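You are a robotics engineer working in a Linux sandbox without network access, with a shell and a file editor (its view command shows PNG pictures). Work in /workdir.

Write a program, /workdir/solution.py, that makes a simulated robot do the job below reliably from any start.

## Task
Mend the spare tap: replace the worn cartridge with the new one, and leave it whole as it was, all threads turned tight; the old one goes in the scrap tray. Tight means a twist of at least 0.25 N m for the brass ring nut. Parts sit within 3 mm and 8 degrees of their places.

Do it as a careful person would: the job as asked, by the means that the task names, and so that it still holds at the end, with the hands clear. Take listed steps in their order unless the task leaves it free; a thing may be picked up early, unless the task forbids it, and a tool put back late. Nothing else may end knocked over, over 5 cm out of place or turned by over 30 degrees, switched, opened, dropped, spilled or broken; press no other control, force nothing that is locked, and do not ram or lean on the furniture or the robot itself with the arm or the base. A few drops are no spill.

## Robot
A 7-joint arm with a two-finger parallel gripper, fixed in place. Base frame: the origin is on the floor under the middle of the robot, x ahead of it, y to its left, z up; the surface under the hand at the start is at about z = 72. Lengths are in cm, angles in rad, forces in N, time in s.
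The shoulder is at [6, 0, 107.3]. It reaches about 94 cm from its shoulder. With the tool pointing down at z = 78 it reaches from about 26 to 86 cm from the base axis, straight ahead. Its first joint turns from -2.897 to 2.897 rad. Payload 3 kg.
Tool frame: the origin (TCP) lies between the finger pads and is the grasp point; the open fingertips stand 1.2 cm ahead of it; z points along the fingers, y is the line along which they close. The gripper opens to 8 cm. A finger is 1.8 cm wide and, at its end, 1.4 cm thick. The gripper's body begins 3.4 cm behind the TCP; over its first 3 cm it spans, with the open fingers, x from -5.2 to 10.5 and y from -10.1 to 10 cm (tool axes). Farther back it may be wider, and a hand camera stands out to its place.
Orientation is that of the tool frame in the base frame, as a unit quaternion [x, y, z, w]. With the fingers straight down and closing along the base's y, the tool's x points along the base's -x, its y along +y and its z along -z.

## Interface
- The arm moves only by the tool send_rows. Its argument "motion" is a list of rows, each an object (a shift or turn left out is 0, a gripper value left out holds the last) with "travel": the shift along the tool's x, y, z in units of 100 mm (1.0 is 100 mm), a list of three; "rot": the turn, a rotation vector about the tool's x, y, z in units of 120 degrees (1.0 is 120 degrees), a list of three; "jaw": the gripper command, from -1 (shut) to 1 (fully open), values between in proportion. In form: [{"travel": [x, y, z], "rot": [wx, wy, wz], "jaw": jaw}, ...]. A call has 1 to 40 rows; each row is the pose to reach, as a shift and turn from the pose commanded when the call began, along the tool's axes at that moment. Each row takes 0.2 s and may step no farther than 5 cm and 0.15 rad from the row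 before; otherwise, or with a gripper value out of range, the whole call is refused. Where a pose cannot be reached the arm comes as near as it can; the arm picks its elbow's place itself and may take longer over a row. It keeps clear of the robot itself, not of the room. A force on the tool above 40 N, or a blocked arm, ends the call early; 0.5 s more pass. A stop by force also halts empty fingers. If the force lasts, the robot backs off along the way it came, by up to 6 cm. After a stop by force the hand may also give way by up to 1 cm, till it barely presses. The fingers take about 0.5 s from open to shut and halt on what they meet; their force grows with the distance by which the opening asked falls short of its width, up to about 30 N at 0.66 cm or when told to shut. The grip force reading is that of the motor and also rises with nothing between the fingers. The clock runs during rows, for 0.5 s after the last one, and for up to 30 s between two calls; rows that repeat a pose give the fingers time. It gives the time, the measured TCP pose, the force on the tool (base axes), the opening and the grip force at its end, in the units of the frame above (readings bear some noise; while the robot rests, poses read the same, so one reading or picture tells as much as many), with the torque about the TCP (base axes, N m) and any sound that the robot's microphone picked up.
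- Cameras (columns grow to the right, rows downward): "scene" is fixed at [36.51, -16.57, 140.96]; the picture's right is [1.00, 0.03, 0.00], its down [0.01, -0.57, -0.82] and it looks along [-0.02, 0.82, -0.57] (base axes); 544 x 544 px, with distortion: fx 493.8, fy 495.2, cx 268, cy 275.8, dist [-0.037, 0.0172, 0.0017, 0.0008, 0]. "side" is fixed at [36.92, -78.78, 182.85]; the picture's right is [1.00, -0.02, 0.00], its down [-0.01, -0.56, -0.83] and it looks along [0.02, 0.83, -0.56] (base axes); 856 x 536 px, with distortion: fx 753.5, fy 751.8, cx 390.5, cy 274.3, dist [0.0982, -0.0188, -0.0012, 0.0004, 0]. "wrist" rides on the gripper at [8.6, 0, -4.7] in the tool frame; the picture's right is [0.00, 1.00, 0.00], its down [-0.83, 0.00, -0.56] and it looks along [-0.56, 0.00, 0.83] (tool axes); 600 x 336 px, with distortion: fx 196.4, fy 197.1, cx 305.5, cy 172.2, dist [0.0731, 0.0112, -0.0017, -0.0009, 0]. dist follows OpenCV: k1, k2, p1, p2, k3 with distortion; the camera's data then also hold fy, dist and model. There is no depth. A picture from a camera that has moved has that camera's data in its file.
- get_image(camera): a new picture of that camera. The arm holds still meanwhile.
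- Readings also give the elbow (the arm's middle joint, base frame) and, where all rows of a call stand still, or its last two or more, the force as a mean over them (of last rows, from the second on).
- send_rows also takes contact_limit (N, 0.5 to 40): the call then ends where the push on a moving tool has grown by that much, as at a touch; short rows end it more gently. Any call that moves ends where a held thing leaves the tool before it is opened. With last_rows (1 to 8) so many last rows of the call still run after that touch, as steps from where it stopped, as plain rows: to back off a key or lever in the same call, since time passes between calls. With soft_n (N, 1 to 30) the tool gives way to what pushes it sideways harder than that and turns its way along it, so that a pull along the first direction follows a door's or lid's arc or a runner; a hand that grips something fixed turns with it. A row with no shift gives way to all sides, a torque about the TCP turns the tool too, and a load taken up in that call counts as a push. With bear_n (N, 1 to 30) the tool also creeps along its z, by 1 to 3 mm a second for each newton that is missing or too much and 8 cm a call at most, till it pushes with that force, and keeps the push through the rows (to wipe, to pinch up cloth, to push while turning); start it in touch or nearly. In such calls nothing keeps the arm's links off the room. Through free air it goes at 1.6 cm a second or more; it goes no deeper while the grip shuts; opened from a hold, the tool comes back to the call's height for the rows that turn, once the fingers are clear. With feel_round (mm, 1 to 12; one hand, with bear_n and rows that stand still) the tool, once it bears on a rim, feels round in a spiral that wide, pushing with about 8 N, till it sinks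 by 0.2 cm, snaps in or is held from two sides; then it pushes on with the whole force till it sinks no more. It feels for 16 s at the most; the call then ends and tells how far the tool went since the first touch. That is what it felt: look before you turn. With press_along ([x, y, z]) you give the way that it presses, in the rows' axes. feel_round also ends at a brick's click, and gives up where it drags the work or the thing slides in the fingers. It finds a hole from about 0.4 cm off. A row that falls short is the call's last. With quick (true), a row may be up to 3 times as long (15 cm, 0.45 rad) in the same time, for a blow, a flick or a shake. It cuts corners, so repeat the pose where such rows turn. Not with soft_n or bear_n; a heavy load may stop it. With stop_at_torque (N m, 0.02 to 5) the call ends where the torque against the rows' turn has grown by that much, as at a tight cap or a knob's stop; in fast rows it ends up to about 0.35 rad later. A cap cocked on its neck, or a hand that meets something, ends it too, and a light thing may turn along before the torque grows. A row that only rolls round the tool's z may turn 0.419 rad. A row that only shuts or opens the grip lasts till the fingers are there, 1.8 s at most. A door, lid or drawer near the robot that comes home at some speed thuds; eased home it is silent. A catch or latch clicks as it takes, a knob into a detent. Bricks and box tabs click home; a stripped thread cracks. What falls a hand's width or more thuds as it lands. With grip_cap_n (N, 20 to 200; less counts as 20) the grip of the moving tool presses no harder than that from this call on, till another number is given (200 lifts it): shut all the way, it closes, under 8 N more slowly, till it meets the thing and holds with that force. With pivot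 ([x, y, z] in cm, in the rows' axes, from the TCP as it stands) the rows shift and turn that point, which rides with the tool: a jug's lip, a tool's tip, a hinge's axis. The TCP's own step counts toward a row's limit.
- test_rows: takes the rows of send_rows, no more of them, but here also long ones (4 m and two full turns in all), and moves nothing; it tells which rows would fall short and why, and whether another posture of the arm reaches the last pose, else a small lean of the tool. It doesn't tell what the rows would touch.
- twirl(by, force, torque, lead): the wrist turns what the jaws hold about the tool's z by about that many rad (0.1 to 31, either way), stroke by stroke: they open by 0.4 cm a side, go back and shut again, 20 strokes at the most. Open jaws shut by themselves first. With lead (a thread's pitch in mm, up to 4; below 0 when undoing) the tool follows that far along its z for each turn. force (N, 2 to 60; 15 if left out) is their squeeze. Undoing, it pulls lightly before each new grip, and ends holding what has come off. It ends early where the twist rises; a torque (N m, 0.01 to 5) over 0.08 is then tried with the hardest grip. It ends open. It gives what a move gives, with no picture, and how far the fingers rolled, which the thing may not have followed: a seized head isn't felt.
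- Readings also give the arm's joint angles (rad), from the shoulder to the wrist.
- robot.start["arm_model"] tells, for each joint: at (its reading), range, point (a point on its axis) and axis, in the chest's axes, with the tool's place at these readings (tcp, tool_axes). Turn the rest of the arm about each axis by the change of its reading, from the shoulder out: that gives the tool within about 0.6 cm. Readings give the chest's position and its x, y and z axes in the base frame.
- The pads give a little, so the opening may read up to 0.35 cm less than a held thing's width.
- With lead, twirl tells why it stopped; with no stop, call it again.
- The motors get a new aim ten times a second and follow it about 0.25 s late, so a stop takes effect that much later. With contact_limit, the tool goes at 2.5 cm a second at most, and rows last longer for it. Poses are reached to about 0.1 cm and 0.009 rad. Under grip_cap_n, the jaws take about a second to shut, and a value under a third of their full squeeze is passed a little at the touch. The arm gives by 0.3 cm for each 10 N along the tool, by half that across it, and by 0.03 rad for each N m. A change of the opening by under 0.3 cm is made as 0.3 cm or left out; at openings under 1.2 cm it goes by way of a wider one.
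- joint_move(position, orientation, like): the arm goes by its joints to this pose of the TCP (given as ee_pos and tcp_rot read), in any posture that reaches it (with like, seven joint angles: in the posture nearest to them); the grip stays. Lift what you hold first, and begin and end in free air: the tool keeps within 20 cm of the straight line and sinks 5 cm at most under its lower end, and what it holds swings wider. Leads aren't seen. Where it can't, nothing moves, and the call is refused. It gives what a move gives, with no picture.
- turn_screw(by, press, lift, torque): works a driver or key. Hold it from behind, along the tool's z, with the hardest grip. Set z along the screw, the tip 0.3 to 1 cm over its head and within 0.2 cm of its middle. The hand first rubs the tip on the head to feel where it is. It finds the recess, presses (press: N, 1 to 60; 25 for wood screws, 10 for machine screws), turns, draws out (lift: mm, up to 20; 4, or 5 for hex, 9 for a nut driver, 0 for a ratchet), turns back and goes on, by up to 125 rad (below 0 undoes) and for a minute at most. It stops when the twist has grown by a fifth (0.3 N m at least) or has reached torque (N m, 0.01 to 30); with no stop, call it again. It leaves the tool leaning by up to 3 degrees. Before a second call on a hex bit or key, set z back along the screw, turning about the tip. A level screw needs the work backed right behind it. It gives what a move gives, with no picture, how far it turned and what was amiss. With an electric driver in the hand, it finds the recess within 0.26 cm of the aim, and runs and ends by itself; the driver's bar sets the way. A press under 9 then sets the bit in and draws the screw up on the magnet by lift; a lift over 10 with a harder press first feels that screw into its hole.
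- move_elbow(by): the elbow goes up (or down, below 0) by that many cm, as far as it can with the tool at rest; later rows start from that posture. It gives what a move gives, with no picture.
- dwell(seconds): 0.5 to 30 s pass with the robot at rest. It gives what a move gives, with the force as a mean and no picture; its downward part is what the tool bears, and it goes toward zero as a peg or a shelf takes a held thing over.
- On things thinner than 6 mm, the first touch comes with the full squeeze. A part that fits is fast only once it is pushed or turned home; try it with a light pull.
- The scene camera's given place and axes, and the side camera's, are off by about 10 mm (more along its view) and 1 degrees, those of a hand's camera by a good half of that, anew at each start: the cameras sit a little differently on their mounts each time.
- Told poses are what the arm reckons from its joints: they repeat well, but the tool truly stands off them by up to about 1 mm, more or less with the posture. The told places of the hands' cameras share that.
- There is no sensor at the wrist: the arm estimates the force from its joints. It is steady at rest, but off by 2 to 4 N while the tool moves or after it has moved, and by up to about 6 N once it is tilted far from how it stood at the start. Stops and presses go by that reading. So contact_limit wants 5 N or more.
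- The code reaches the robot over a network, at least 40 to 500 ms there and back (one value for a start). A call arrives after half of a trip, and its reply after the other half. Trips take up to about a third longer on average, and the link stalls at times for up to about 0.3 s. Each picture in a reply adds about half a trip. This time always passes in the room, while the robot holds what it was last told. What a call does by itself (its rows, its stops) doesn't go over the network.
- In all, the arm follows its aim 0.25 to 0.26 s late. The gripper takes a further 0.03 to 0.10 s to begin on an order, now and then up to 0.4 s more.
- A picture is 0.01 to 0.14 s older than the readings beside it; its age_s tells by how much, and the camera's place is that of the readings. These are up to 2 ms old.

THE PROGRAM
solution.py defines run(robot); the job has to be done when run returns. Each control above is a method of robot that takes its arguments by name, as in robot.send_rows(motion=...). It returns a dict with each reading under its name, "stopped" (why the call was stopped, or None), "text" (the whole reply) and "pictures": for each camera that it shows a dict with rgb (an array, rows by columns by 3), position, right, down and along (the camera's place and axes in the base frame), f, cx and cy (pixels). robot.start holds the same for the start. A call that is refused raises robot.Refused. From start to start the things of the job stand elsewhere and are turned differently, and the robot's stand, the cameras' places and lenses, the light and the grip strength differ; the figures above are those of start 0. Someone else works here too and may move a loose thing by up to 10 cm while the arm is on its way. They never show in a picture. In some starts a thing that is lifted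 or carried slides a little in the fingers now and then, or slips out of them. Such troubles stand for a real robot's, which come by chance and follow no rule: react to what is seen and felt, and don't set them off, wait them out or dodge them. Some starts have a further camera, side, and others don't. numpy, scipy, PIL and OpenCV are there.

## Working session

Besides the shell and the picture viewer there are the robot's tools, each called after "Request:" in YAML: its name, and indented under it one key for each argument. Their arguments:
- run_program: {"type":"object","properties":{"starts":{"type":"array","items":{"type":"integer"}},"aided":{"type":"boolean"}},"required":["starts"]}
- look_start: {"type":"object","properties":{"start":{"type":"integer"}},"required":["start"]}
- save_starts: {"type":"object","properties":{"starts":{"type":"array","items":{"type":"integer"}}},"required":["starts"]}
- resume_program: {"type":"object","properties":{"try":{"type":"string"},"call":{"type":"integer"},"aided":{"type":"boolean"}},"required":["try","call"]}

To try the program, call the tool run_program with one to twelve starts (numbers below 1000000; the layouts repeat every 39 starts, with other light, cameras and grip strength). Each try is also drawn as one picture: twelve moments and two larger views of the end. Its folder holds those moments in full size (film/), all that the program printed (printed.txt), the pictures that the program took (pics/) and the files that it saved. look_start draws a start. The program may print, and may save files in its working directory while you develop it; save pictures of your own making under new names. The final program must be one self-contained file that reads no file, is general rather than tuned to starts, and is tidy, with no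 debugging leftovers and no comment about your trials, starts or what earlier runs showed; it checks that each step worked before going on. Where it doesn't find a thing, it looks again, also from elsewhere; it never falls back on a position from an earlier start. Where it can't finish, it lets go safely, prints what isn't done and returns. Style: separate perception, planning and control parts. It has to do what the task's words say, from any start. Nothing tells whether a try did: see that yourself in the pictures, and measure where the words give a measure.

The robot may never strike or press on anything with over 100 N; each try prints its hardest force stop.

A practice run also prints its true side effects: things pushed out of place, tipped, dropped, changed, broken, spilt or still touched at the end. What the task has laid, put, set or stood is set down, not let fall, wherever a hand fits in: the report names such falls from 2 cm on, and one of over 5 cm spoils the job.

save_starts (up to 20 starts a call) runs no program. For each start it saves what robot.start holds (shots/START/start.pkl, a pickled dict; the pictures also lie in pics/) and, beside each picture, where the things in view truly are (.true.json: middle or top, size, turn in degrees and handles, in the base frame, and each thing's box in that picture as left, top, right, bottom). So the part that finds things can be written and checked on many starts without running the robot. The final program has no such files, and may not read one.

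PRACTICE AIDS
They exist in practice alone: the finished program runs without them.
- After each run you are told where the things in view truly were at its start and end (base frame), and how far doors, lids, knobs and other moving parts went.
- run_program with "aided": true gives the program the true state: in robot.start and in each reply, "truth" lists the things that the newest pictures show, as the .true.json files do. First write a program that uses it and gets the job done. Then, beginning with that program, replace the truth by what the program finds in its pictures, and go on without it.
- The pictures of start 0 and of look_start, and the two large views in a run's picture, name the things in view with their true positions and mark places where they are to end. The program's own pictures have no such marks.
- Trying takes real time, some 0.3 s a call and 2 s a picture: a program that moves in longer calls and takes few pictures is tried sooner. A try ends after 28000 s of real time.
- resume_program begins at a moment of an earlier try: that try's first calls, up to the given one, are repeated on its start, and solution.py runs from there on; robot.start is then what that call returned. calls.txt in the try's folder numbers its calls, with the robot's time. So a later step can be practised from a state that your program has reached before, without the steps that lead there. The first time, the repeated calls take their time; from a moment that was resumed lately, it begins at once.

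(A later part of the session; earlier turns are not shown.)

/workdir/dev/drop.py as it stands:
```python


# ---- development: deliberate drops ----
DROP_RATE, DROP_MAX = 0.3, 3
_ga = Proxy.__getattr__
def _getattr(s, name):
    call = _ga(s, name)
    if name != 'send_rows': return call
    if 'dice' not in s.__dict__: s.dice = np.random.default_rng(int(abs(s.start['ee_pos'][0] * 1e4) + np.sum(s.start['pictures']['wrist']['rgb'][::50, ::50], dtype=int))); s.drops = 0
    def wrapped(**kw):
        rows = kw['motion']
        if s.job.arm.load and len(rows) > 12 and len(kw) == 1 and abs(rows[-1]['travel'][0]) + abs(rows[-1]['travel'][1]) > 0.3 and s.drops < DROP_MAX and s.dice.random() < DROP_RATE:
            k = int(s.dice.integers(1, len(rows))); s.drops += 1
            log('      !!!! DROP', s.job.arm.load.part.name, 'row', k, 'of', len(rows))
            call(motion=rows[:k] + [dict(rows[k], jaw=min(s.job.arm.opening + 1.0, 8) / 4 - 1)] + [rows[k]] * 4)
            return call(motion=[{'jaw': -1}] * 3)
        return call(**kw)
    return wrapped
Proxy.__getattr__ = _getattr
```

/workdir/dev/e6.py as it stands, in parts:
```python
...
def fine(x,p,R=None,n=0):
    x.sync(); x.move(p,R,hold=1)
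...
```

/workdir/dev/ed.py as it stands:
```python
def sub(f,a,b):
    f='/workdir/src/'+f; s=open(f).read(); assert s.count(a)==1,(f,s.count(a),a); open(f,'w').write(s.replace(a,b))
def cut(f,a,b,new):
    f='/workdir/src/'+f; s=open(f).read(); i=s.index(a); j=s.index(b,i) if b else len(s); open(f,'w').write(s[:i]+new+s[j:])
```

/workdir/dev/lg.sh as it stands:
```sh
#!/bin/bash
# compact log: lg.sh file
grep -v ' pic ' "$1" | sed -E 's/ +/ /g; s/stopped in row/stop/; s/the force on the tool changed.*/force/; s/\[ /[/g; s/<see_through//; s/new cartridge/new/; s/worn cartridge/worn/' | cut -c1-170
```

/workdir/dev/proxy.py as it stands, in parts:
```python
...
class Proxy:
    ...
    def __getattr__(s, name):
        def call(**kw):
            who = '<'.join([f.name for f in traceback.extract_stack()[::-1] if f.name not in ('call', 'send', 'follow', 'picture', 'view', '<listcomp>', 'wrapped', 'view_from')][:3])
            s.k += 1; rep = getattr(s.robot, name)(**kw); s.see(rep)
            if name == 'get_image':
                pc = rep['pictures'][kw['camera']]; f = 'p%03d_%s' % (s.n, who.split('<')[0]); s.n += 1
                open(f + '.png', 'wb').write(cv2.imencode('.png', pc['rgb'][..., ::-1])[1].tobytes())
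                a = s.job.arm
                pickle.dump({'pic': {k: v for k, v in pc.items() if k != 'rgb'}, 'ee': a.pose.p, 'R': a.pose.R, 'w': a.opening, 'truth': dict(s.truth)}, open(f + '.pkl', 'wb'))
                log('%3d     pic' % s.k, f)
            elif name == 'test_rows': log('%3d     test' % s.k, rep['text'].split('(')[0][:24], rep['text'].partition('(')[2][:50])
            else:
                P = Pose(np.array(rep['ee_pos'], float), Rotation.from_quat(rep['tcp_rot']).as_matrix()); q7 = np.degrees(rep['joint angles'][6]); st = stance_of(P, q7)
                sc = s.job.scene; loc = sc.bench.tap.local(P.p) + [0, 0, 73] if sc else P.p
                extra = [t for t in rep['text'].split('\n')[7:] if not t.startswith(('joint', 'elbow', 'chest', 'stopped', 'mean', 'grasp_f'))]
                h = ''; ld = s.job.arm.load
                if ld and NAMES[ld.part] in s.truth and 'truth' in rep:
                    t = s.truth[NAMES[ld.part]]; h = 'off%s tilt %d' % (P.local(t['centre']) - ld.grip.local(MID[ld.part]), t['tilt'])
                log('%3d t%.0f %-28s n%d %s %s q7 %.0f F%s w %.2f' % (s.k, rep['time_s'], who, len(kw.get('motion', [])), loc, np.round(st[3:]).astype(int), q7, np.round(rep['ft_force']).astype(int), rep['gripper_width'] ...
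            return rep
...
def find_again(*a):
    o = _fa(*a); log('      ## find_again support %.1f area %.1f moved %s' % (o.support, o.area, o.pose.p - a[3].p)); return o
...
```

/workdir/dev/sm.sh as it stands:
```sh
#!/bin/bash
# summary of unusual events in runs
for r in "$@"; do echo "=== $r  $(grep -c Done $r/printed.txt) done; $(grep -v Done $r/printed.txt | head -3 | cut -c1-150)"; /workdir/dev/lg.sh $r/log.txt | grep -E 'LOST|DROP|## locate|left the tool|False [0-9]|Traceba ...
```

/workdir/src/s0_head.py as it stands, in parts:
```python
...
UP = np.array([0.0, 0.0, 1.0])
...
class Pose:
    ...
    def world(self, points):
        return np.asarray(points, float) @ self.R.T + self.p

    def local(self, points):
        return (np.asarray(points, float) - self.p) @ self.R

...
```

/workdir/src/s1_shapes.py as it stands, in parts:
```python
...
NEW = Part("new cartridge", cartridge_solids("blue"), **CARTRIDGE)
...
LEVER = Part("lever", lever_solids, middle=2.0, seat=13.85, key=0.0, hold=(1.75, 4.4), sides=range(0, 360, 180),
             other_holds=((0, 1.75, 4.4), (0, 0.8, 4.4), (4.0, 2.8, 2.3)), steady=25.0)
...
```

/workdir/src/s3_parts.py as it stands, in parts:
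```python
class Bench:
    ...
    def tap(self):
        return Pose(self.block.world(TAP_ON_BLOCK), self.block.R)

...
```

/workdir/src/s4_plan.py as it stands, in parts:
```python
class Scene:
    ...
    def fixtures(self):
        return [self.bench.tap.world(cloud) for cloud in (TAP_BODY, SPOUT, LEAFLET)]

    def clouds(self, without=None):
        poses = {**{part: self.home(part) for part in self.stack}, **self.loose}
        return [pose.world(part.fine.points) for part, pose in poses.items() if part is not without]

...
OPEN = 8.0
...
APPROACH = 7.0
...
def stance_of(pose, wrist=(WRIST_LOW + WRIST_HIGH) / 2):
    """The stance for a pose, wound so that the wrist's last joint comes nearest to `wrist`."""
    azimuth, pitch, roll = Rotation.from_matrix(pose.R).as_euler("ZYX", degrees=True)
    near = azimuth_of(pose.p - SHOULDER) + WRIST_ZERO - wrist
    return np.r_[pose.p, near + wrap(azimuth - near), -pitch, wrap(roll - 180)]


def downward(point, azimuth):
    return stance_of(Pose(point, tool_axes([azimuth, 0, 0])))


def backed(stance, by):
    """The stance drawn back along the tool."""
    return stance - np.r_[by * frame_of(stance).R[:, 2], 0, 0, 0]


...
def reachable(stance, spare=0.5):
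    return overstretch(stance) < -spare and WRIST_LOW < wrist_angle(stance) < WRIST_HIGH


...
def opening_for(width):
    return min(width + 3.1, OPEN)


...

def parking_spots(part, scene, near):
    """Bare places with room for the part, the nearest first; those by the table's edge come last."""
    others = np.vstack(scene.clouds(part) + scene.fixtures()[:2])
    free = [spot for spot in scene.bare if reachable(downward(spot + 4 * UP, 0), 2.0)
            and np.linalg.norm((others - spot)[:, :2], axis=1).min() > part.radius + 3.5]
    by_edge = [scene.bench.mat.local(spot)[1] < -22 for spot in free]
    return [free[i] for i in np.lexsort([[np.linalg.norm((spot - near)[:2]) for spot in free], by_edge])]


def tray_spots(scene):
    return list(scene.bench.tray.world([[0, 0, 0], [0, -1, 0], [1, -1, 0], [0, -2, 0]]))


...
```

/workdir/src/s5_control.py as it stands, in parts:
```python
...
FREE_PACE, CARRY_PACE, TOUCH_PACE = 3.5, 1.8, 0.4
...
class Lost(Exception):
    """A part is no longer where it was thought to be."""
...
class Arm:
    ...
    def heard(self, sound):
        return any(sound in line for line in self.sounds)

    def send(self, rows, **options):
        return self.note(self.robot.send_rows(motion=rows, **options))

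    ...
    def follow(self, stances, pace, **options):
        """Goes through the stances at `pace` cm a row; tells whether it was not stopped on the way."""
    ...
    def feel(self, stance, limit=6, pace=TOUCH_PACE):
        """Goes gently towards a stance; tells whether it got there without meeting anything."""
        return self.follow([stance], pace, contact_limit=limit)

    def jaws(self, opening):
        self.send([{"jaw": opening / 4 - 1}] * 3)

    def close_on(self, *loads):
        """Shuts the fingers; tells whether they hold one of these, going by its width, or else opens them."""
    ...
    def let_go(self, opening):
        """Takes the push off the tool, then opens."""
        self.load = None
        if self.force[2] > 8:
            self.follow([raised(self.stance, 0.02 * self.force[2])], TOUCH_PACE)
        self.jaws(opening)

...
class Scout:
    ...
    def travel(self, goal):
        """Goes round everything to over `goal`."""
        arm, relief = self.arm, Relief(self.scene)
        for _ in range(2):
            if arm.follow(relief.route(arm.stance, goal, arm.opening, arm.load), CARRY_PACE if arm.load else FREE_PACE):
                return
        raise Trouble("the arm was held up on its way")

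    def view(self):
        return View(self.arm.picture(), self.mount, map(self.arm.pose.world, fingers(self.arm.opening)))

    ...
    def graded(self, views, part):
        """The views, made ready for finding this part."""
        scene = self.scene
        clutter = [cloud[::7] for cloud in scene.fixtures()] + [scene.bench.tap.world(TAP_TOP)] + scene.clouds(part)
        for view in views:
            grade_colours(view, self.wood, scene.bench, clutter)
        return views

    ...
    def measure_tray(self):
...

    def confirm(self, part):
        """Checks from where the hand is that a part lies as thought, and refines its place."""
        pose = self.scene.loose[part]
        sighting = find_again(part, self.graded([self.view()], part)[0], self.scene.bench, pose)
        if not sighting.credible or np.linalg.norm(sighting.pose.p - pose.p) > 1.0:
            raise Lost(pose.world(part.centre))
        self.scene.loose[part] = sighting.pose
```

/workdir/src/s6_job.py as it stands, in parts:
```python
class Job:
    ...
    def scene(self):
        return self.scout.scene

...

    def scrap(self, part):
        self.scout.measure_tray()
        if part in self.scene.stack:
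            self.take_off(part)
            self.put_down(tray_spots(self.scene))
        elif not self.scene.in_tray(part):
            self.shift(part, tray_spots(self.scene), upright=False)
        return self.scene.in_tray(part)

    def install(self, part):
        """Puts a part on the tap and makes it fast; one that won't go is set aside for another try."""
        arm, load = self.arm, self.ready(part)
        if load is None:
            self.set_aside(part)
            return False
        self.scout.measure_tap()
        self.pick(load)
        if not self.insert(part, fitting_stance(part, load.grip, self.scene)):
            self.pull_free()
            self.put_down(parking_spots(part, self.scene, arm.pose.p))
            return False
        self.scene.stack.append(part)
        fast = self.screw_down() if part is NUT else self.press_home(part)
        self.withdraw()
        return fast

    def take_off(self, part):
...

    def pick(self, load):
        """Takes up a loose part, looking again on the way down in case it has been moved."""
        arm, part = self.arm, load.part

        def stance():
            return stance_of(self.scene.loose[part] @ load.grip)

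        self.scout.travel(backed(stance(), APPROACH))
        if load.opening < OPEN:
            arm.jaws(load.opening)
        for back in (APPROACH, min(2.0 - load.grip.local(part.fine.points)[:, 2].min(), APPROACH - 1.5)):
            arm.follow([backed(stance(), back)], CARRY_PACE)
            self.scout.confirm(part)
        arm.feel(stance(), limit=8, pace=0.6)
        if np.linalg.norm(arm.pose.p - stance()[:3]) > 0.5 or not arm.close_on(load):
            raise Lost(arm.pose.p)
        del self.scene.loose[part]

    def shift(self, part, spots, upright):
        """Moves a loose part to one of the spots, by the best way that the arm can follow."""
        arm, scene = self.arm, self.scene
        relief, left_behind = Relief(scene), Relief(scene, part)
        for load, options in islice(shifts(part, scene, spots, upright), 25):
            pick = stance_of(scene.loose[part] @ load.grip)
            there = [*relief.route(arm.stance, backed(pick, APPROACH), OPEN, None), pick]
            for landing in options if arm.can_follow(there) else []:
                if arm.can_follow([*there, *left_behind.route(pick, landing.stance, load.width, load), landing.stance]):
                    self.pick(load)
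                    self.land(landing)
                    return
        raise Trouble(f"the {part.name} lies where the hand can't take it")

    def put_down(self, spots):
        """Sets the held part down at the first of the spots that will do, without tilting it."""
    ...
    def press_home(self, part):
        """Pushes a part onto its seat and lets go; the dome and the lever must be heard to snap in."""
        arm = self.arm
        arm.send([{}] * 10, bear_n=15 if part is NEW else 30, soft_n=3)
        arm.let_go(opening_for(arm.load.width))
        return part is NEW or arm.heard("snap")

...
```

```bash
cd /workdir; dev/sm.sh runs/028_*; for r in runs/028_*; do echo -n "$r tighten steps: "; grep -c 'roll<tighten' $r/log.txt; done; grep -h "above\|40 N" runs/028_*/log.txt | head; for r in 43 44; do dev/lg.sh runs/028_start$r/log.txt | grep -B3 -A3 'press_home.*stop'; done
```

```text
=== runs/028_start40  8 done; 
 ## locate new at [-11.1 -3.09 0.01] yaw 32 tilt 0 | err [0.07 -0. -0.04] yaw -1 tilt 0 rib True 3.1s
 36 t95 feel<land<put_down n15 [-18.98 -6.98 77.4 ] [315 0 0] q7 -55 F[0 4 0] w 0.00 off[0. -0.76 2.55] tilt 0 stop 4: the held thing left the tool; t
 ## locate dome at [-18.91 -6.25 0.01] yaw 0 tilt 0 | err [0.03 -0.05 0.01] yaw -0 tilt 0 rib True 4.0s
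 64 t176 travel<land<put_down n27 [-9.33 -16.72 77.8 ] [331 0 0] q7 -69 F[0 1 1] w 0.00 off[1.88 -1.18 4.04] tilt 0 stop 24: the held thing left the t
 ## locate ring nut at [-7.86 -14.94 -0.99] yaw 0 tilt 0 | err [0.1 0.09 -0.04] yaw 0 tilt 0 rib True 2.7s
 97 t242 travel<insert<install n32 [-9.38 -2.65 86.35] [275 0 0] q7 -26 F[-1 2 0] w 0.00 off[-0.46 0.6 6.95] tilt 0 stop 8: the held thing left the to
 ## locate new at [-9.99 -2.78 0.01] yaw 16 tilt 0 | err [0.08 -0.05 -0.04] yaw -1 tilt 0 rib True 3.9s
156 t453 travel<insert<install n28 [-14.78 -5.17 79.4 ] [332 0 0] q7 -76 F[0 2 0] w 0.00 off[-1.13 0.06 4.55] tilt 0 stop 7: the held thing left the t
 ## locate dome at [-15.83 -5.49 0.01] yaw 0 tilt 0 | err [0.06 0.01 0.01] yaw -0 tilt 0 rib True 3.3s
=== runs/028_start41  8 done; 
 ## locate new at [-13.69 -0.68 0.01] yaw -178 tilt 0 | err [0.02 -0.07 -0.04] yaw -0 tilt 0 rib True 4.4s
=== runs/028_start42  8 done; 
=== runs/028_start43  8 done; 
 ## locate new at [-12.73 -2.7 0.01] yaw -168 tilt 0 | err [0.01 0.03 -0.04] yaw 1 tilt 0 rib True 3.0s
 91 t241 insert<install n3 [-0.09 -0.07 88.55] [226 -1 0] q7 16 F[0 -5 8] w 0.84 off[0. -0.02 0.05] tilt 0 ['the tool went since the first touch: [-0.
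150 t445 jaws<let_go<press_home n3 [0.53 -0.04 88.46] [314 0 0] q7 -68 F[2 0 0] w 7.48 ['stops so far: 1, the hardest at 40 N']
151 t447 withdraw<install n5 [0.53 0.01 95.41] [314 0 0] q7 -69 F[0 0 0] w 7.48 ['stops so far: 1, the hardest at 40 N']
152 t448 jaws<withdraw<install n3 [0.51 0.01 95.4 ] [314 0 0] q7 -69 F[0 0 0] w 7.99 ['stops so far: 1, the hardest at 40 N']
153 t449 jaws<let_go<stand_clear n3 [0.51 0.01 95.4 ] [314 0 0] q7 -69 F[0 0 0] w 7.99 ['stops so far: 1, the hardest at 40 N']
154 t451 withdraw<stand_clear<run n5 [0.51 -0. 102.36] [314 0 0] q7 -70 F[0 1 0] w 7.99 ['stops so far: 1, the hardest at 40 N']
155 t455 travel<stand_clear<run n15 [0.02 -13.99 105.01] [224 0 0] q7 17 F[0 0 1] w 7.99 ['stops so far: 1, the hardest at 40 N']
=== runs/028_start44  8 done; 
 ## locate new at [-10.5 -4.49 0.01] yaw 24 tilt 0 | err [-0.04 -0.13 -0.04] yaw -2 tilt 0 rib True 4.0s
150 t430 jaws<let_go<press_home n3 [0.41 0.08 88.11] [313 -1 0] q7 -63 F[0 -1 0] w 7.48 ['stops so far: 1, the hardest at 40 N']
151 t431 withdraw<install n5 [0.44 0.08 95.17] [313 -1 0] q7 -64 F[1 0 0] w 7.48 ['stops so far: 1, the hardest at 40 N']
152 t433 jaws<withdraw<install n3 [0.44 0.08 95.17] [313 -1 0] q7 -64 F[1 0 0] w 7.98 ['stops so far: 1, the hardest at 40 N']
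153 t434 jaws<let_go<stand_clear n3 [0.44 0.08 95.17] [313 -1 0] q7 -64 F[1 0 0] w 7.98 ['stops so far: 1, the hardest at 40 N']
154 t436 withdraw<stand_clear<run n5 [0.52 0.04 102.15] [313 -1 0] q7 -65 F[0 -1 0] w 7.98 ['stops so far: 1, the hardest at 40 N']
155 t439 travel<stand_clear<run n15 [0.03 -14.02 104.97] [224 0 0] q7 22 F[0 2 -1] w 7.98 ['stops so far: 1, the hardest at 40 N']
=== runs/028_start45  8 done; 
 53 t132 travel<land<put_down n28 [-22.03 -19.44 76.21] [315 0 0] q7 -48 F[2 -1 -1] w 0.00 off[0.42 -0.35 2.46] tilt 0 stop 28: the held thing left th
 ## locate ring nut at [-21.65 -19.05 -0.99] yaw 0 tilt 0 | err [0.01 0.06 -0.04] yaw 0 tilt 0 rib True 2.9s
=== runs/028_start46  8 done; 
 ## locate new at [-15.15 -2.58 0.01] yaw 22 tilt 0 | err [0.05 0.02 -0.04] yaw -1 tilt 0 rib True 4.1s
 ## confirm LOST [22.15 51.44 72.96]
 ## locate ring nut at [-26.88 -18.91 -0.99] yaw 0 tilt 0 | err [0.01 0.05 -0.04] yaw 0 tilt 0 rib True 5.2s
=== runs/028_start47  8 done; 
=== runs/028_start48  8 done; 
=== runs/028_start49  8 done; 
 84 t200 insert<install n3 [0.05 0.16 88.54] [226 0 1] q7 5 F[-1 0 0] w 0.83 off[0.14 0.06 -0.06] tilt 1 stop 3: it sank and bears again, or is held f
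=== runs/028_start50  8 done; 
 ## locate new at [-14.51 -2.09 0.01] yaw 40 tilt 0 | err [0.18 -0.08 -0.04] yaw 0 tilt 0 rib True 4.0s
=== runs/028_start51  8 done; 
runs/028_start40 tighten steps: 3
runs/028_start41 tighten steps: 3
runs/028_start42 tighten steps: 3
runs/028_start43 tighten steps: 3
runs/028_start44 tighten steps: 3
runs/028_start45 tighten steps: 3
runs/028_start46 tighten steps: 3
runs/028_start47 tighten steps: 3
runs/028_start48 tighten steps: 3
runs/028_start49 tighten steps: 3
runs/028_start50 tighten steps: 3
runs/028_start51 tighten steps: 3
149 t442 press_home<install<see_through n10 [ 0.53 -0.04 88.46] [314   0   0] q7 -68 F[ 1 -4  2] w 4.37 off[-0.52 -0.01 -0.15] tilt 0 stopped in row 5: the force on the tool passed its limit at  ['heard: snap', 'stops so far: 1, the hardest at 40 N']
150 t445 jaws<let_go<press_home       n3 [ 0.53 -0.04 88.46] [314   0   0] q7 -68 F[2 0 0] w 7.48   ['stops so far: 1, the hardest at 40 N']
151 t447 withdraw<install<see_through n5 [ 0.53  0.01 95.41] [314   0   0] q7 -69 F[0 0 0] w 7.48   ['stops so far: 1, the hardest at 40 N']
152 t448 jaws<withdraw<install        n3 [ 0.51  0.01 95.4 ] [314   0   0] q7 -69 F[0 0 0] w 7.99   ['stops so far: 1, the hardest at 40 N']
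153 t449 jaws<let_go<stand_clear      n3 [ 0.51  0.01 95.4 ] [314   0   0] q7 -69 F[0 0 0] w 7.99   ['stops so far: 1, the hardest at 40 N']
154 t451 withdraw<stand_clear<run     n5 [  0.51  -0.   102.36] [314   0   0] q7 -70 F[0 1 0] w 7.99   ['stops so far: 1, the hardest at 40 N']
155 t455 travel<stand_clear<run       n15 [  0.02 -13.99 105.01] [224   0   0] q7 17 F[0 0 1] w 7.99   ['stops so far: 1, the hardest at 40 N']
149 t428 press_home<install<see_through n10 [ 0.44  0.09 88.21] [313  -1   0] q7 -63 F[0 0 0] w 4.38 off[-0.53 -0.05 -0.42] tilt 0 stopped in row 10: the force on the tool passed its limit at ['heard: snap', 'stops so far: 1, the hardest at 40 N']
150 t430 jaws<let_go<press_home       n3 [ 0.41  0.08 88.11] [313  -1   0] q7 -63 F[ 0 -1  0] w 7.48   ['stops so far: 1, the hardest at 40 N']
151 t431 withdraw<install<see_through n5 [ 0.44  0.08 95.17] [313  -1   0] q7 -64 F[1 0 0] w 7.48   ['stops so far: 1, the hardest at 40 N']
146 t433 travel<insert<install n21 [0.14 0.03 93.34] [314 0 0] q7 -68 F[0 0 -3] w 4.37 off[-0.54 0.03 -0.08] tilt 1 
147 t436 feel<insert<install n15 [0.09 0.03 90.17] [314 0 0] q7 -68 F[0 1 -1] w 4.37 off[-0.5 0.03 -0.05] tilt 1 stop 11: force
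148 t441 insert<install n3 [0.49 -0.02 88.63] [314 0 0] q7 -68 F[1 0 0] w 4.37 off[-0.47 0. -0.07] tilt 0 stop 3: it sank and bears again, or is held from t ['the tool we
149 t442 press_home<install n10 [0.53 -0.04 88.46] [314 0 0] q7 -68 F[1 -4 2] w 4.37 off[-0.52 -0.01 -0.15] tilt 0 stop 5: the force on the tool passed its limit at ['hea
150 t445 jaws<let_go<press_home n3 [0.53 -0.04 88.46] [314 0 0] q7 -68 F[2 0 0] w 7.48 ['stops so far: 1, the hardest at 40 N']
151 t447 withdraw<install n5 [0.53 0.01 95.41] [314 0 0] q7 -69 F[0 0 0] w 7.48 ['stops so far: 1, the hardest at 40 N']
152 t448 jaws<withdraw<install n3 [0.51 0.01 95.4 ] [314 0 0] q7 -69 F[0 0 0] w 7.99 ['stops so far: 1, the hardest at 40 N']
 ## install ======== lever True 1.6s
146 t413 travel<insert<install n21 [-0.08 -0.08 93.32] [314 0 0] q7 -65 F[0 -1 -1] w 4.38 off[-0.5 -0.05 -0.07] tilt 0 
147 t416 feel<insert<install n15 [-0.05 0.07 90.18] [314 0 0] q7 -64 F[0 0 0] w 4.38 off[-0.54 -0.07 -0.02] tilt 0 stop 11: force
148 t426 insert<install n3 [0.4 0.1 88.68] [312 0 0] q7 -63 F[-1 -2 1] w 4.38 off[-0.49 -0.05 -0.03] tilt 0 stop 3: it sank and bears again, or is held from t ['the tool 
149 t428 press_home<install n10 [0.44 0.09 88.21] [313 -1 0] q7 -63 F[0 0 0] w 4.38 off[-0.53 -0.05 -0.42] tilt 0 stop 10: the force on the tool passed its limit at ['hea
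150 t430 jaws<let_go<press_home n3 [0.41 0.08 88.11] [313 -1 0] q7 -63 F[0 -1 0] w 7.48 ['stops so far: 1, the hardest at 40 N']
151 t431 withdraw<install n5 [0.44 0.08 95.17] [313 -1 0] q7 -64 F[1 0 0] w 7.48 ['stops so far: 1, the hardest at 40 N']
152 t433 jaws<withdraw<install n3 [0.44 0.08 95.17] [313 -1 0] q7 -64 F[1 0 0] w 7.98 ['stops so far: 1, the hardest at 40 N']
 ## install ======== lever True 1.4s
```

```bash
cd /workdir; for r in runs/028_* runs/026_*; do echo -n "${r#runs/} "; grep '## survey' $r/log.txt | grep -o 'bare [0-9]*' | tr '\n' ' '; dev/lg.sh $r/log.txt | grep 'travel<insert' | grep -o 'off\[[^]]*\] tilt [0-9]*' | tr '\n' ' '; echo -n " feels:"; grep -c 'since the first touch' $r/log.txt; done; dev/lg.sh runs/028_start43/log.txt | tail -24 | head -10;  dev/lg.sh runs/028_start43/log.txt | grep -A12 'survey tap' | cut -c1-140
```

```text
028_start40 bare 13 off[-0.46 0.6 6.95] tilt 0 off[0.01 0.05 -0.03] tilt 1 off[-0.04 0.01 -0.03] tilt 0 off[-1.13 0.06 4.55] tilt 0 off[-0.13 0.04 0.07] tilt 0 off[-0.05 0.05 -0. ] tilt 0  feels:2
028_start41 bare 13 off[-0.04 0.03 -0.03] tilt 0 off[-0.08 0. 0.03] tilt 0 off[-0.21 0.05 -0.04] tilt 0 off[-0.67 -0.04 -0.05] tilt 0  feels:3
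028_start42 bare 13 off[0.03 0.05 0.02] tilt 0 off[-0.14 0.02 0.07] tilt 0 off[-0.04 -0.01 -0.01] tilt 0 off[-0.18 0.03 0.13] tilt 0  feels:2
028_start43 bare 13 off[0. -0.06 0.02] tilt 1 off[-0.09 -0.05 -0.07] tilt 1 off[-0.06 -0.01 -0.05] tilt 0 off[-0.54 0.03 -0.08] tilt 1  feels:2
028_start44 bare 13 off[0.02 0. -0.06] tilt 0 off[-0.18 -0.03 0.03] tilt 0 off[-0.32 0.03 0.06] tilt 0 off[-0.5 -0.05 -0.07] tilt 0  feels:3
028_start45 bare 13 off[-0.02 -0.03 -0.02] tilt 0 off[-0.12 0.01 -0.03] tilt 0 off[-0.15 0.02 0.03] tilt 0 off[-0.42 -0.04 0.02] tilt 0  feels:1
028_start46 bare 13 off[-0.04 -0.01 -0.01] tilt 0 off[-0.28 0.01 -0.01] tilt 1 off[-0.13 -0.03 -0.06] tilt 0 off[-0.35 0.05 -0.06] tilt 1  feels:3
028_start47 bare 13 off[0.07 -0.03 -0.02] tilt 0 off[-0.04 -0. 0.04] tilt 0 off[-0.1 0.02 -0.04] tilt 0 off[-0.08 -0.06 -0. ] tilt 0  feels:1
028_start48 bare 13 off[-0.08 -0.05 -0.01] tilt 0 off[-0.12 -0.11 0.02] tilt 0 off[-0.11 -0.03 -0.04] tilt 0 off[-0.39 -0.02 0.11] tilt 0  feels:2
028_start49 bare 13 off[0.01 -0. -0.01] tilt 1 off[-0.01 0.01 0.05] tilt 0 off[-0.16 0.02 0.02] tilt 0 off[-0.02 0.01 -0.01] tilt 0  feels:4
028_start50 bare 13 off[-0.17 0.13 -0.06] tilt 0 off[-0.09 0.16 0.04] tilt 0 off[-0.18 0.04 -0.05] tilt 0 off[-0.21 0. 0.01] tilt 0  feels:1
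028_start51 bare 13 off[-0.02 -0.02 0.01] tilt 0 off[-0.04 0.08 -0.1 ] tilt 0 off[-0.14 -0.03 0. ] tilt 0 off[-0.41 -0.05 0.01] tilt 0  feels:2
026_start10 bare 12 off[0.01 -0.08 -0.03] tilt 0 off[-0.04 -0.07 -0.11] tilt 0 off[-0.18 -0.01 -0.08] tilt 1 off[-0.14 -0.11 0.06] tilt 0  feels:2
026_start11 bare 12 off[0.07 -0.04 -0.01] tilt 0 off[0.02 0.01 -0.07] tilt 1 off[-0.02 0.03 0.09] tilt 0 off[-0.38 -0.05 0.01] tilt 1  feels:1
026_start19 bare 12 off[-0.02 0. 0.04] tilt 1 off[-0.06 0.04 0.02] tilt 1 off[-0.08 0.02 -0.01] tilt 1 off[-0.13 0.01 -0.06] tilt 0 off[-0.14 -0.01 -0.08] tilt 0  feels:1
026_start26 bare 12 off[-0.03 -0.04 -0.03] tilt 1 off[-0.16 -0.03 -0.03] tilt 0 off[-0.18 -0.02 0. ] tilt 1 off[-0.08 0.04 -0.03] tilt 0  feels:4
026_start7 bare 12 off[-0. 0.03 -0.07] tilt 0 off[-0.02 -0.07 0.02] tilt 0 off[-0.12 -0.02 -0.05] tilt 0 off[-0.32 0. -0.02] tilt 1  feels:2
026_start8 bare 12 off[0.04 0.08 -0.01] tilt 1 off[-0.04 0.07 -0.01] tilt 0 off[-0.18 0.06 0.01] tilt 0 off[-0.23 -0.06 0.02] tilt 0  feels:2
 ## find_again support 17.2 area 22.3 moved [0.01 0.12 0. ]
 ## confirm lever at [0.79 -19.61 -0.99] yaw -45 tilt 0 | err [0.21 -0.25 -0.04] yaw -0 tilt 0 0.5s
142 t423 pick<install n3 [0.75 -19.62 78.16] [315 0 0] q7 -57 F[0 0 -1] w 7.51 
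 ## find_again support 16.1 area 20.4 moved [0.14 -0.26 0. ]
 ## confirm lever at [1.07 -19.69 -0.99] yaw -44 tilt 0 | err [0.4 -0.45 -0.04] yaw 1 tilt 0 0.4s
144 t426 feel<pick<install n9 [1.08 -19.74 73.68] [316 0 0] q7 -55 F[1 0 0] w 7.51 
145 t428 jaws<close_on<pick n3 [1.08 -19.74 73.68] [316 0 0] q7 -55 F[1 0 -1] w 4.37 
146 t433 travel<insert<install n21 [0.14 0.03 93.34] [314 0 0] q7 -68 F[0 0 -3] w 4.37 off[-0.54 0.03 -0.08] tilt 1 
147 t436 feel<insert<install n15 [0.09 0.03 90.17] [314 0 0] q7 -68 F[0 1 -1] w 4.37 off[-0.5 0.03 -0.05] tilt 1 stop 11: force
148 t441 insert<install n3 [0.49 -0.02 88.63] [314 0 0] q7 -68 F[1 0 0] w 4.37 off[-0.47 0. -0.07] tilt 0 stop 3: it sank and bears again, or is held from t ['the tool we
 ## survey tap [47.75 60.5 73. ] yaw -44.8 | err [0.06 0.09] 0.2 mount [0.36 -0.7 0.08 0. -0.01 -0. ] bare 13; new at [-12.73 -2.7 0.01] yaw
 17 t52 travel<measure_tap<take_off n27 [0.03 -0.04 95.9 ] [225 0 0] q7 17 F[0 0 0] w 7.99 
 ## measure_tap tap [47.75 60.5 73. ] yaw -44.8 | err [0.06 0.09] 0.2 0.2s
 19 t56 travel<take_off<set_aside n15 [0.04 0.04 93.12] [315 0 0] q7 -66 F[1 0 -1] w 7.99 
 20 t59 feel<take_off<set_aside n7 [0.01 0.01 88.6 ] [315 0 0] q7 -65 F[-1 1 0] w 7.99 
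 21 t60 jaws<close_on<take_off n3 [0.01 -0.02 88.65] [315 0 0] q7 -65 F[1 3 -1] w 4.37 
 22 t62 pull_free<take_off<set_aside n5 [-0.03 -0.05 89.51] [315 0 0] q7 -65 F[0 0 -2] w 4.37 off[0.04 -0.03 -0.02] tilt 0 ['heard: pop']
 23 t67 travel<land<put_down n21 [0.16 -19.49 76.33] [315 0 0] q7 -49 F[-1 0 -1] w 4.37 off[-0. 0.02 0.04] tilt 0 
 24 t70 feel<land<put_down n11 [0.02 -19.53 73.83] [315 0 0] q7 -47 F[-1 1 0] w 4.37 off[-0.01 -0.02 0.04] tilt 0 stop 9: force
 25 t71 jaws<let_go<land n3 [0.02 -19.53 73.83] [315 0 0] q7 -47 F[0 1 0] w 7.48 
 26 t73 withdraw<land<put_down n5 [0.05 -19.57 80.8 ] [315 0 0] q7 -53 F[0 2 0] w 7.48 
 27 t74 jaws<withdraw<land n3 [0.07 -19.57 80.81] [315 0 0] q7 -53 F[0 2 -1] w 7.99 
 ## find_again support 18.0 area 22.9 moved [0.24 -0.35 0.01]
```

```bash
cd /workdir; grep -h 'press_home<install' runs/028_*/log.txt | sed -E 's/ +/ /g; s/press_home<install<see_through n10//; s/\[ /[/g' | cut -c1-150 | awk 'NR%3!=1'; grep -A1 'PUSH' runs/019_start1/log.txt | grep -v '^--' | sed -E 's/ +/ /g' | cut -c1-150 | head -24
```

```text
119 t298 let_go<press_home<install n2 [-0.04 0.03 88.72] [135 0 0] q7 98 F[-3 1 10] w 0.84 
177 t508  [0.01 -0.1 85.79] [224 -1 0] q7 13 F[0 -1 29] w 5.40 off[-0.09 0.03 -0.26] tilt 0 ['heard: snap']
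194 t558  [0.02 -0.11 88.45] [315 0 0] q7 -74 F[-1 -4 28] w 4.38 off[-0.01 0.02 -0.15] tilt 0 ['heard: snap']
195 t560 let_go<press_home<install n3 [0.03 -0.1 88.45] [315 0 0] q7 -74 F[0 -3 22] w 4.38 
 91 t205 let_go<press_home<install n2 [-0.06 0.02 88.5 ] [226 0 0] q7 5 F[-1 0 11] w 0.83 
132 t364  [-0.07 -0.16 85.83] [223 -2 0] q7 15 F[-2 -2 29] w 5.43 off[-0.11 -0. -0.22] tilt 0 ['heard: snap']
149 t401  [0.59 -0.01 88.2 ] [314 -1 0] q7 -72 F[0 -1 26] w 4.37 off[-0.61 -0.04 -0.45] tilt 0 ['heard: snap']
150 t402 let_go<press_home<install n3 [0.6 -0.01 88.16] [314 -1 0] q7 -72 F[4 2 16] w 4.37 
 85 t227 let_go<press_home<install n2 [-0.07 -0.01 88.53] [225 0 0] q7 21 F[0 1 11] w 0.84 
125 t404  [-0.03 0.05 85.79] [224 -1 0] q7 21 F[-1 -1 29] w 5.44 off[0.12 0.07 -0.26] tilt 0 ['heard: snap']
142 t458  [0.06 -0.15 88.66] [315 0 0] q7 -65 F[0 -2 30] w 4.38 off[-0.13 0.04 0.05] tilt 0 ['heard: snap']
143 t460 let_go<press_home<install n3 [0.06 -0.15 88.66] [315 0 0] q7 -65 F[2 2 20] w 4.38 
 93 t245 let_go<press_home<install n2 [-0.08 -0.07 88.54] [226 -1 0] q7 16 F[1 -1 10] w 0.84 
132 t407  [0.01 0.02 85.77] [224 -1 0] q7 18 F[-1 -3 30] w 5.45 off[0.02 -0.06 -0.28] tilt 0 ['heard: snap']
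149 t442  [0.53 -0.04 88.46] [314 0 0] q7 -68 F[1 -4 2] w 4.37 off[-0.52 -0.01 -0.15] tilt 0 stopped in row 5: the force on the tool passed its limit 
 90 t211  [-0.02 0.09 88.47] [225 0 0] q7 19 F[-2 -2 14] w 0.84 off[0.05 0.03 -0.03] tilt 0 
132 t389  [-0.04 -0.1 85.81] [224 -2 0] q7 22 F[-1 -2 29] w 5.44 off[-0.17 0.01 -0.23] tilt 0 ['heard: snap']
133 t390 let_go<press_home<install n3 [-0.04 -0.1 85.81] [224 -2 0] q7 22 F[1 2 19] w 5.44 
 88 t206  [0.07 0.01 88.54] [225 0 0] q7 7 F[0 -2 15] w 0.81 off[-0.01 0.01 0.04] tilt 0 
 89 t207 let_go<press_home<install n2 [0.08 0. 88.55] [225 0 0] q7 7 F[1 -1 11] w 0.81 
129 t368 let_go<press_home<install n3 [0.08 -0. 85.76] [225 -1 0] q7 11 F[3 1 20] w 5.44 
145 t402  [0.49 -0.05 88.58] [314 0 0] q7 -75 F[1 -2 29] w 4.37 off[-0.42 0.01 -0.04] tilt 0 ['heard: snap']
 90 t212  [-0.07 0.02 88.47] [225 0 0] q7 9 F[0 -2 14] w 0.84 off[-0.05 0.05 -0.03] tilt 0 
 91 t213 let_go<press_home<install n2 [-0.06 0.02 88.48] [225 0 0] q7 9 F[1 -1 9] w 0.84 
153 t428 let_go<press_home<install n3 [-0.05 -0.09 85.76] [225 0 0] q7 12 F[2 2 18] w 5.44 
169 t462  [0.33 -0.01 88.28] [313 0 0] q7 -75 F[-1 -2 28] w 4.38 off[-0.31 -0.02 -0.34] tilt 0 ['heard: snap']
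 84 t197  [0.01 0.01 88.54] [225 0 0] q7 12 F[-2 -2 15] w 0.85 off[0.03 0.04 0.04] tilt 0 
 85 t198 let_go<press_home<install n2 [0.01 0.01 88.55] [225 0 0] q7 12 F[-1 0 9] w 0.85 
127 t395 let_go<press_home<install n3 [0.02 0.01 85.8 ] [224 0 0] q7 10 F[0 0 18] w 5.45 
142 t426  [0.17 -0.02 88.56] [313 0 0] q7 -79 F[-2 -4 29] w 4.37 off[-0.13 -0.04 -0.03] tilt 0 ['heard: snap']
 84 t199  [-0.02 -0.02 88.56] [225 0 0] q7 26 F[-1 0 15] w 0.84 off[-0.02 -0.03 0.06] tilt 0 
 85 t200 let_go<press_home<install n2 [-0.01 -0.02 88.57] [225 0 0] q7 26 F[0 1 9] w 0.84 
126 t397 let_go<press_home<install n3 [0.02 -0.02 85.83] [223 -1 0] q7 21 F[1 1 19] w 5.44 
142 t434  [0.54 -0.07 88.68] [313 0 0] q7 -67 F[0 0 26] w 4.38 off[-0.51 -0.01 0.07] tilt 0 ['heard: snap']
 85 t203  [0.1 0.18 88.49] [226 0 0] q7 5 F[-2 -3 15] w 0.83 off[0.09 0.01 -0.01] tilt 0 
 86 t204 let_go<press_home<install n2 [0.09 0.17 88.5 ] [226 0 0] q7 5 F[-1 -2 10] w 0.83 
128 t376 let_go<press_home<install n3 [0.17 -0.07 85.83] [224 -1 0] q7 8 F[2 2 19] w 5.46 
144 t413  [0.19 -0.01 88.5 ] [314 0 0] q7 -78 F[-3 -2 28] w 4.38 off[-0.01 0.04 -0.09] tilt 0 ['heard: snap']
 90 t212  [-0.06 -0.11 88.49] [225 0 0] q7 20 F[0 0 14] w 0.82 off[-0.21 0.09 -0.01] tilt 0 
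 91 t214 let_go<press_home<install n2 [-0.06 -0.11 88.5 ] [225 0 0] q7 20 F[1 1 10] w 0.82 
131 t383 let_go<press_home<install n3 [-0.06 -0.1 85.77] [225 -1 0] q7 21 F[3 1 20] w 5.44 
147 t429  [0.09 -0.06 88.54] [314 0 0] q7 -64 F[-1 0 29] w 4.38 off[-0.28 -0. -0.09] tilt 0 ['heard: snap']
 85 t195  [0.03 0.11 88.51] [225 0 0] q7 23 F[2 -2 13] w 0.84 off[-0.01 -0.05 0.01] tilt 0 
 86 t196 let_go<press_home<install n2 [0.03 0.11 88.51] [225 0 -1] q7 23 F[2 -1 10] w 0.84 
127 t381 let_go<press_home<install n3 [-0.03 -0.12 85.78] [223 -1 0] q7 24 F[2 0 18] w 5.45 
143 t417  [0.32 0.02 88.52] [314 0 0] q7 -63 F[-1 -1 29] w 4.37 off[-0.34 -0.01 -0.11] tilt 0 ['heard: snap']
PUSH t433 p[51.18 63.91 88.71] az 136.7 q7 1.71 el 117 F[-1.6 0.4 10.7] Tz 0.03 w 4.37 g 39 held [-4.05 0.1 -0.41] yaw 180 tilt 0 
[86.9, 91.2] [54.2, 61.2, 89.1]
PUSH t435 p[51.19 63.91 88.7 ] az 136.7 q7 1.71 el 117 F[-2.2 -0.6 13.6] Tz 0.02 w 4.37 g 38 held [-4.05 0.09 -0.41] yaw 180 tilt 0 
[86.9, 91.2] [54.2, 61.2, 89.1]
PUSH t436 p[51.2 63.92 88.69] az 136.7 q7 1.71 el 117 F[-2.8 -1.3 16.6] Tz 0.04 w 4.37 g 38 held [-4.05 0.08 -0.42] yaw 180 tilt 0 
[86.9, 91.2] [54.2, 61.2, 89.1]
PUSH t438 p[51.2 63.93 88.69] az 136.7 q7 1.71 el 117 F[-2.2 -1.7 19.3] Tz 0.05 w 4.37 g 39 held [-4.06 0.07 -0.38] yaw 180 tilt 0 
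[86.9, 91.2] [54.2, 61.2, 89.1]
PUSH t440 p[51.21 63.95 88.68] az 136.7 q7 1.71 el 117 F[-2.6 -1.5 22.3] Tz 0.08 w 4.37 g 38 held [-4.06 0.05 -0.4 ] yaw 180 tilt 0 
[86.9, 91.2] [54.2, 61.2, 89.1]
PUSH t441 p[51.21 63.96 88.68] az 136.7 q7 1.71 el 117 F[-3.9 -3.6 24. ] Tz 0.06 w 4.37 g 38 held [-4.07 0.04 -0.44] yaw 180 tilt 0 
[86.9, 91.2] [54.2, 61.2, 89.1]
PUSH t443 p[51.22 63.97 88.68] az 136.7 q7 1.71 el 117 F[-4.2 -5.1 27. ] Tz 0.06 w 4.37 g 39 held [-4.07 0.03 -0.44] yaw 180 tilt 0 
[86.9, 91.2] [54.2, 61.2, 89.1]
PUSH t444 p[51.22 63.98 88.67] az 136.7 q7 1.71 el 117 F[-6.2 -7.6 30.3] Tz 0.03 w 4.37 g 38 held [-4.08 0.02 -0.42] yaw 180 tilt 0 
[86.9, 91.2] [54.2, 61.2, 89.1]
```

```bash
cd /workdir/dev; python - <<'E'
from ed import *
cut('s5_control.py','    def confirm(self, part):',None,'''    def confirm(self, part):
        """Checks from where the hand is that a part lies as thought."""
        pose = self.scene.loose[part]
        sighting = find_again(part, self.graded([self.view()], part)[0], self.scene.bench, pose)
        if not sighting.credible or np.linalg.norm(sighting.pose.p - pose.p) > (1.1 if part is LEVER else 0.8):
            raise Lost(pose.world(part.centre))
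''')
cut('s6_job.py','    def pick(self, load):','    def shift(','''    def pick(self, load):
        """Takes up a loose part, looking again on the way down in case it has been moved."""
        arm, part = self.arm, load.part
        stance = stance_of(self.scene.loose[part] @ load.grip)
        self.scout.travel(backed(stance, APPROACH))
        if load.opening < OPEN:
            arm.jaws(load.opening)
        just_clear = 2.0 - load.grip.local(part.fine.points)[:, 2].min()
        for back in (APPROACH, min(just_clear, APPROACH - 1.5)):
            arm.follow([backed(stance, back)], CARRY_PACE)
            self.scout.confirm(part)
        arm.feel(stance, limit=8, pace=0.6)
        if np.linalg.norm(arm.pose.p - stance[:3]) > 0.5 or not arm.close_on(load):
            raise Lost(arm.pose.p)
        del self.scene.loose[part]

''')
sub('s6_job.py','''            self.put_down(parking_spots(part, self.scene, arm.pose.p))
            return False
''','''            self.put_down(parking_spots(part, self.scene, arm.pose.p))
            raise Lost(self.scene.loose[part].p)
''')
sub('s6_job.py','one that won\'t go is set aside for another try.','one that won\'t go is set aside and measured anew.')
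sub('s6_job.py','''        arm.send([{}] * 10, bear_n=15 if part is NEW else 30, soft_n=3)
        arm.let_go(opening_for(arm.load.width))
''','''        arm.send([{}] * 10, bear_n=16, soft_n=3)
        if part is not NEW and not arm.heard("snap"):
            arm.send([{}] * 10, bear_n=30, soft_n=3)
        arm.let_go(opening_for(arm.load.width))
''')
sub('s6_job.py','''    def scrap(self, part):
        self.scout.measure_tray()
        if part in self.scene.stack:
            self.take_off(part)
''','''    def scrap(self, part):
        """Gets a part into the tray; from the tap it goes round the spout, so that it is carried low."""
        self.scout.measure_tray()
        if part in self.scene.stack:
            self.take_off(part)
            self.scout.travel(np.r_[self.scene.bench.tap.world([3, -10.5, 7]), self.arm.stance[3:]])
''')
cut('s4_plan.py','def parking_spots','def tray_spots','''def parking_spots(part, scene, near):
    """Bare places with room for the part, the handiest first: near, off the mat and not by the table's edge."""
    def cost(spot):
        depth = scene.bench.mat.local(spot)[1]
        return np.linalg.norm((spot - near)[:2]) + 15 * (depth > -12) + 30 * (depth < -22)

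    others = np.vstack(scene.clouds(part) + scene.fixtures()[:2])
    return sorted((spot for spot in scene.bare if reachable(downward(spot + 4 * UP, 0), 2.0)
                   and np.linalg.norm((others - spot)[:, :2], axis=1).min() > part.radius + 3.5), key=cost)


''')
s=open('proxy.py').read()
s=s.replace("rep['gripper_width']), h,","rep['gripper_width']), h, 'Tz %.2f' % rep['wrist_torque'][2] if 'tighten' in who else '',")
open('proxy.py','w').write(s)
E
cd ..; dev/build.sh proxy.py drop.py; python -c "import solution" && echo ok
```

```text
ok
```

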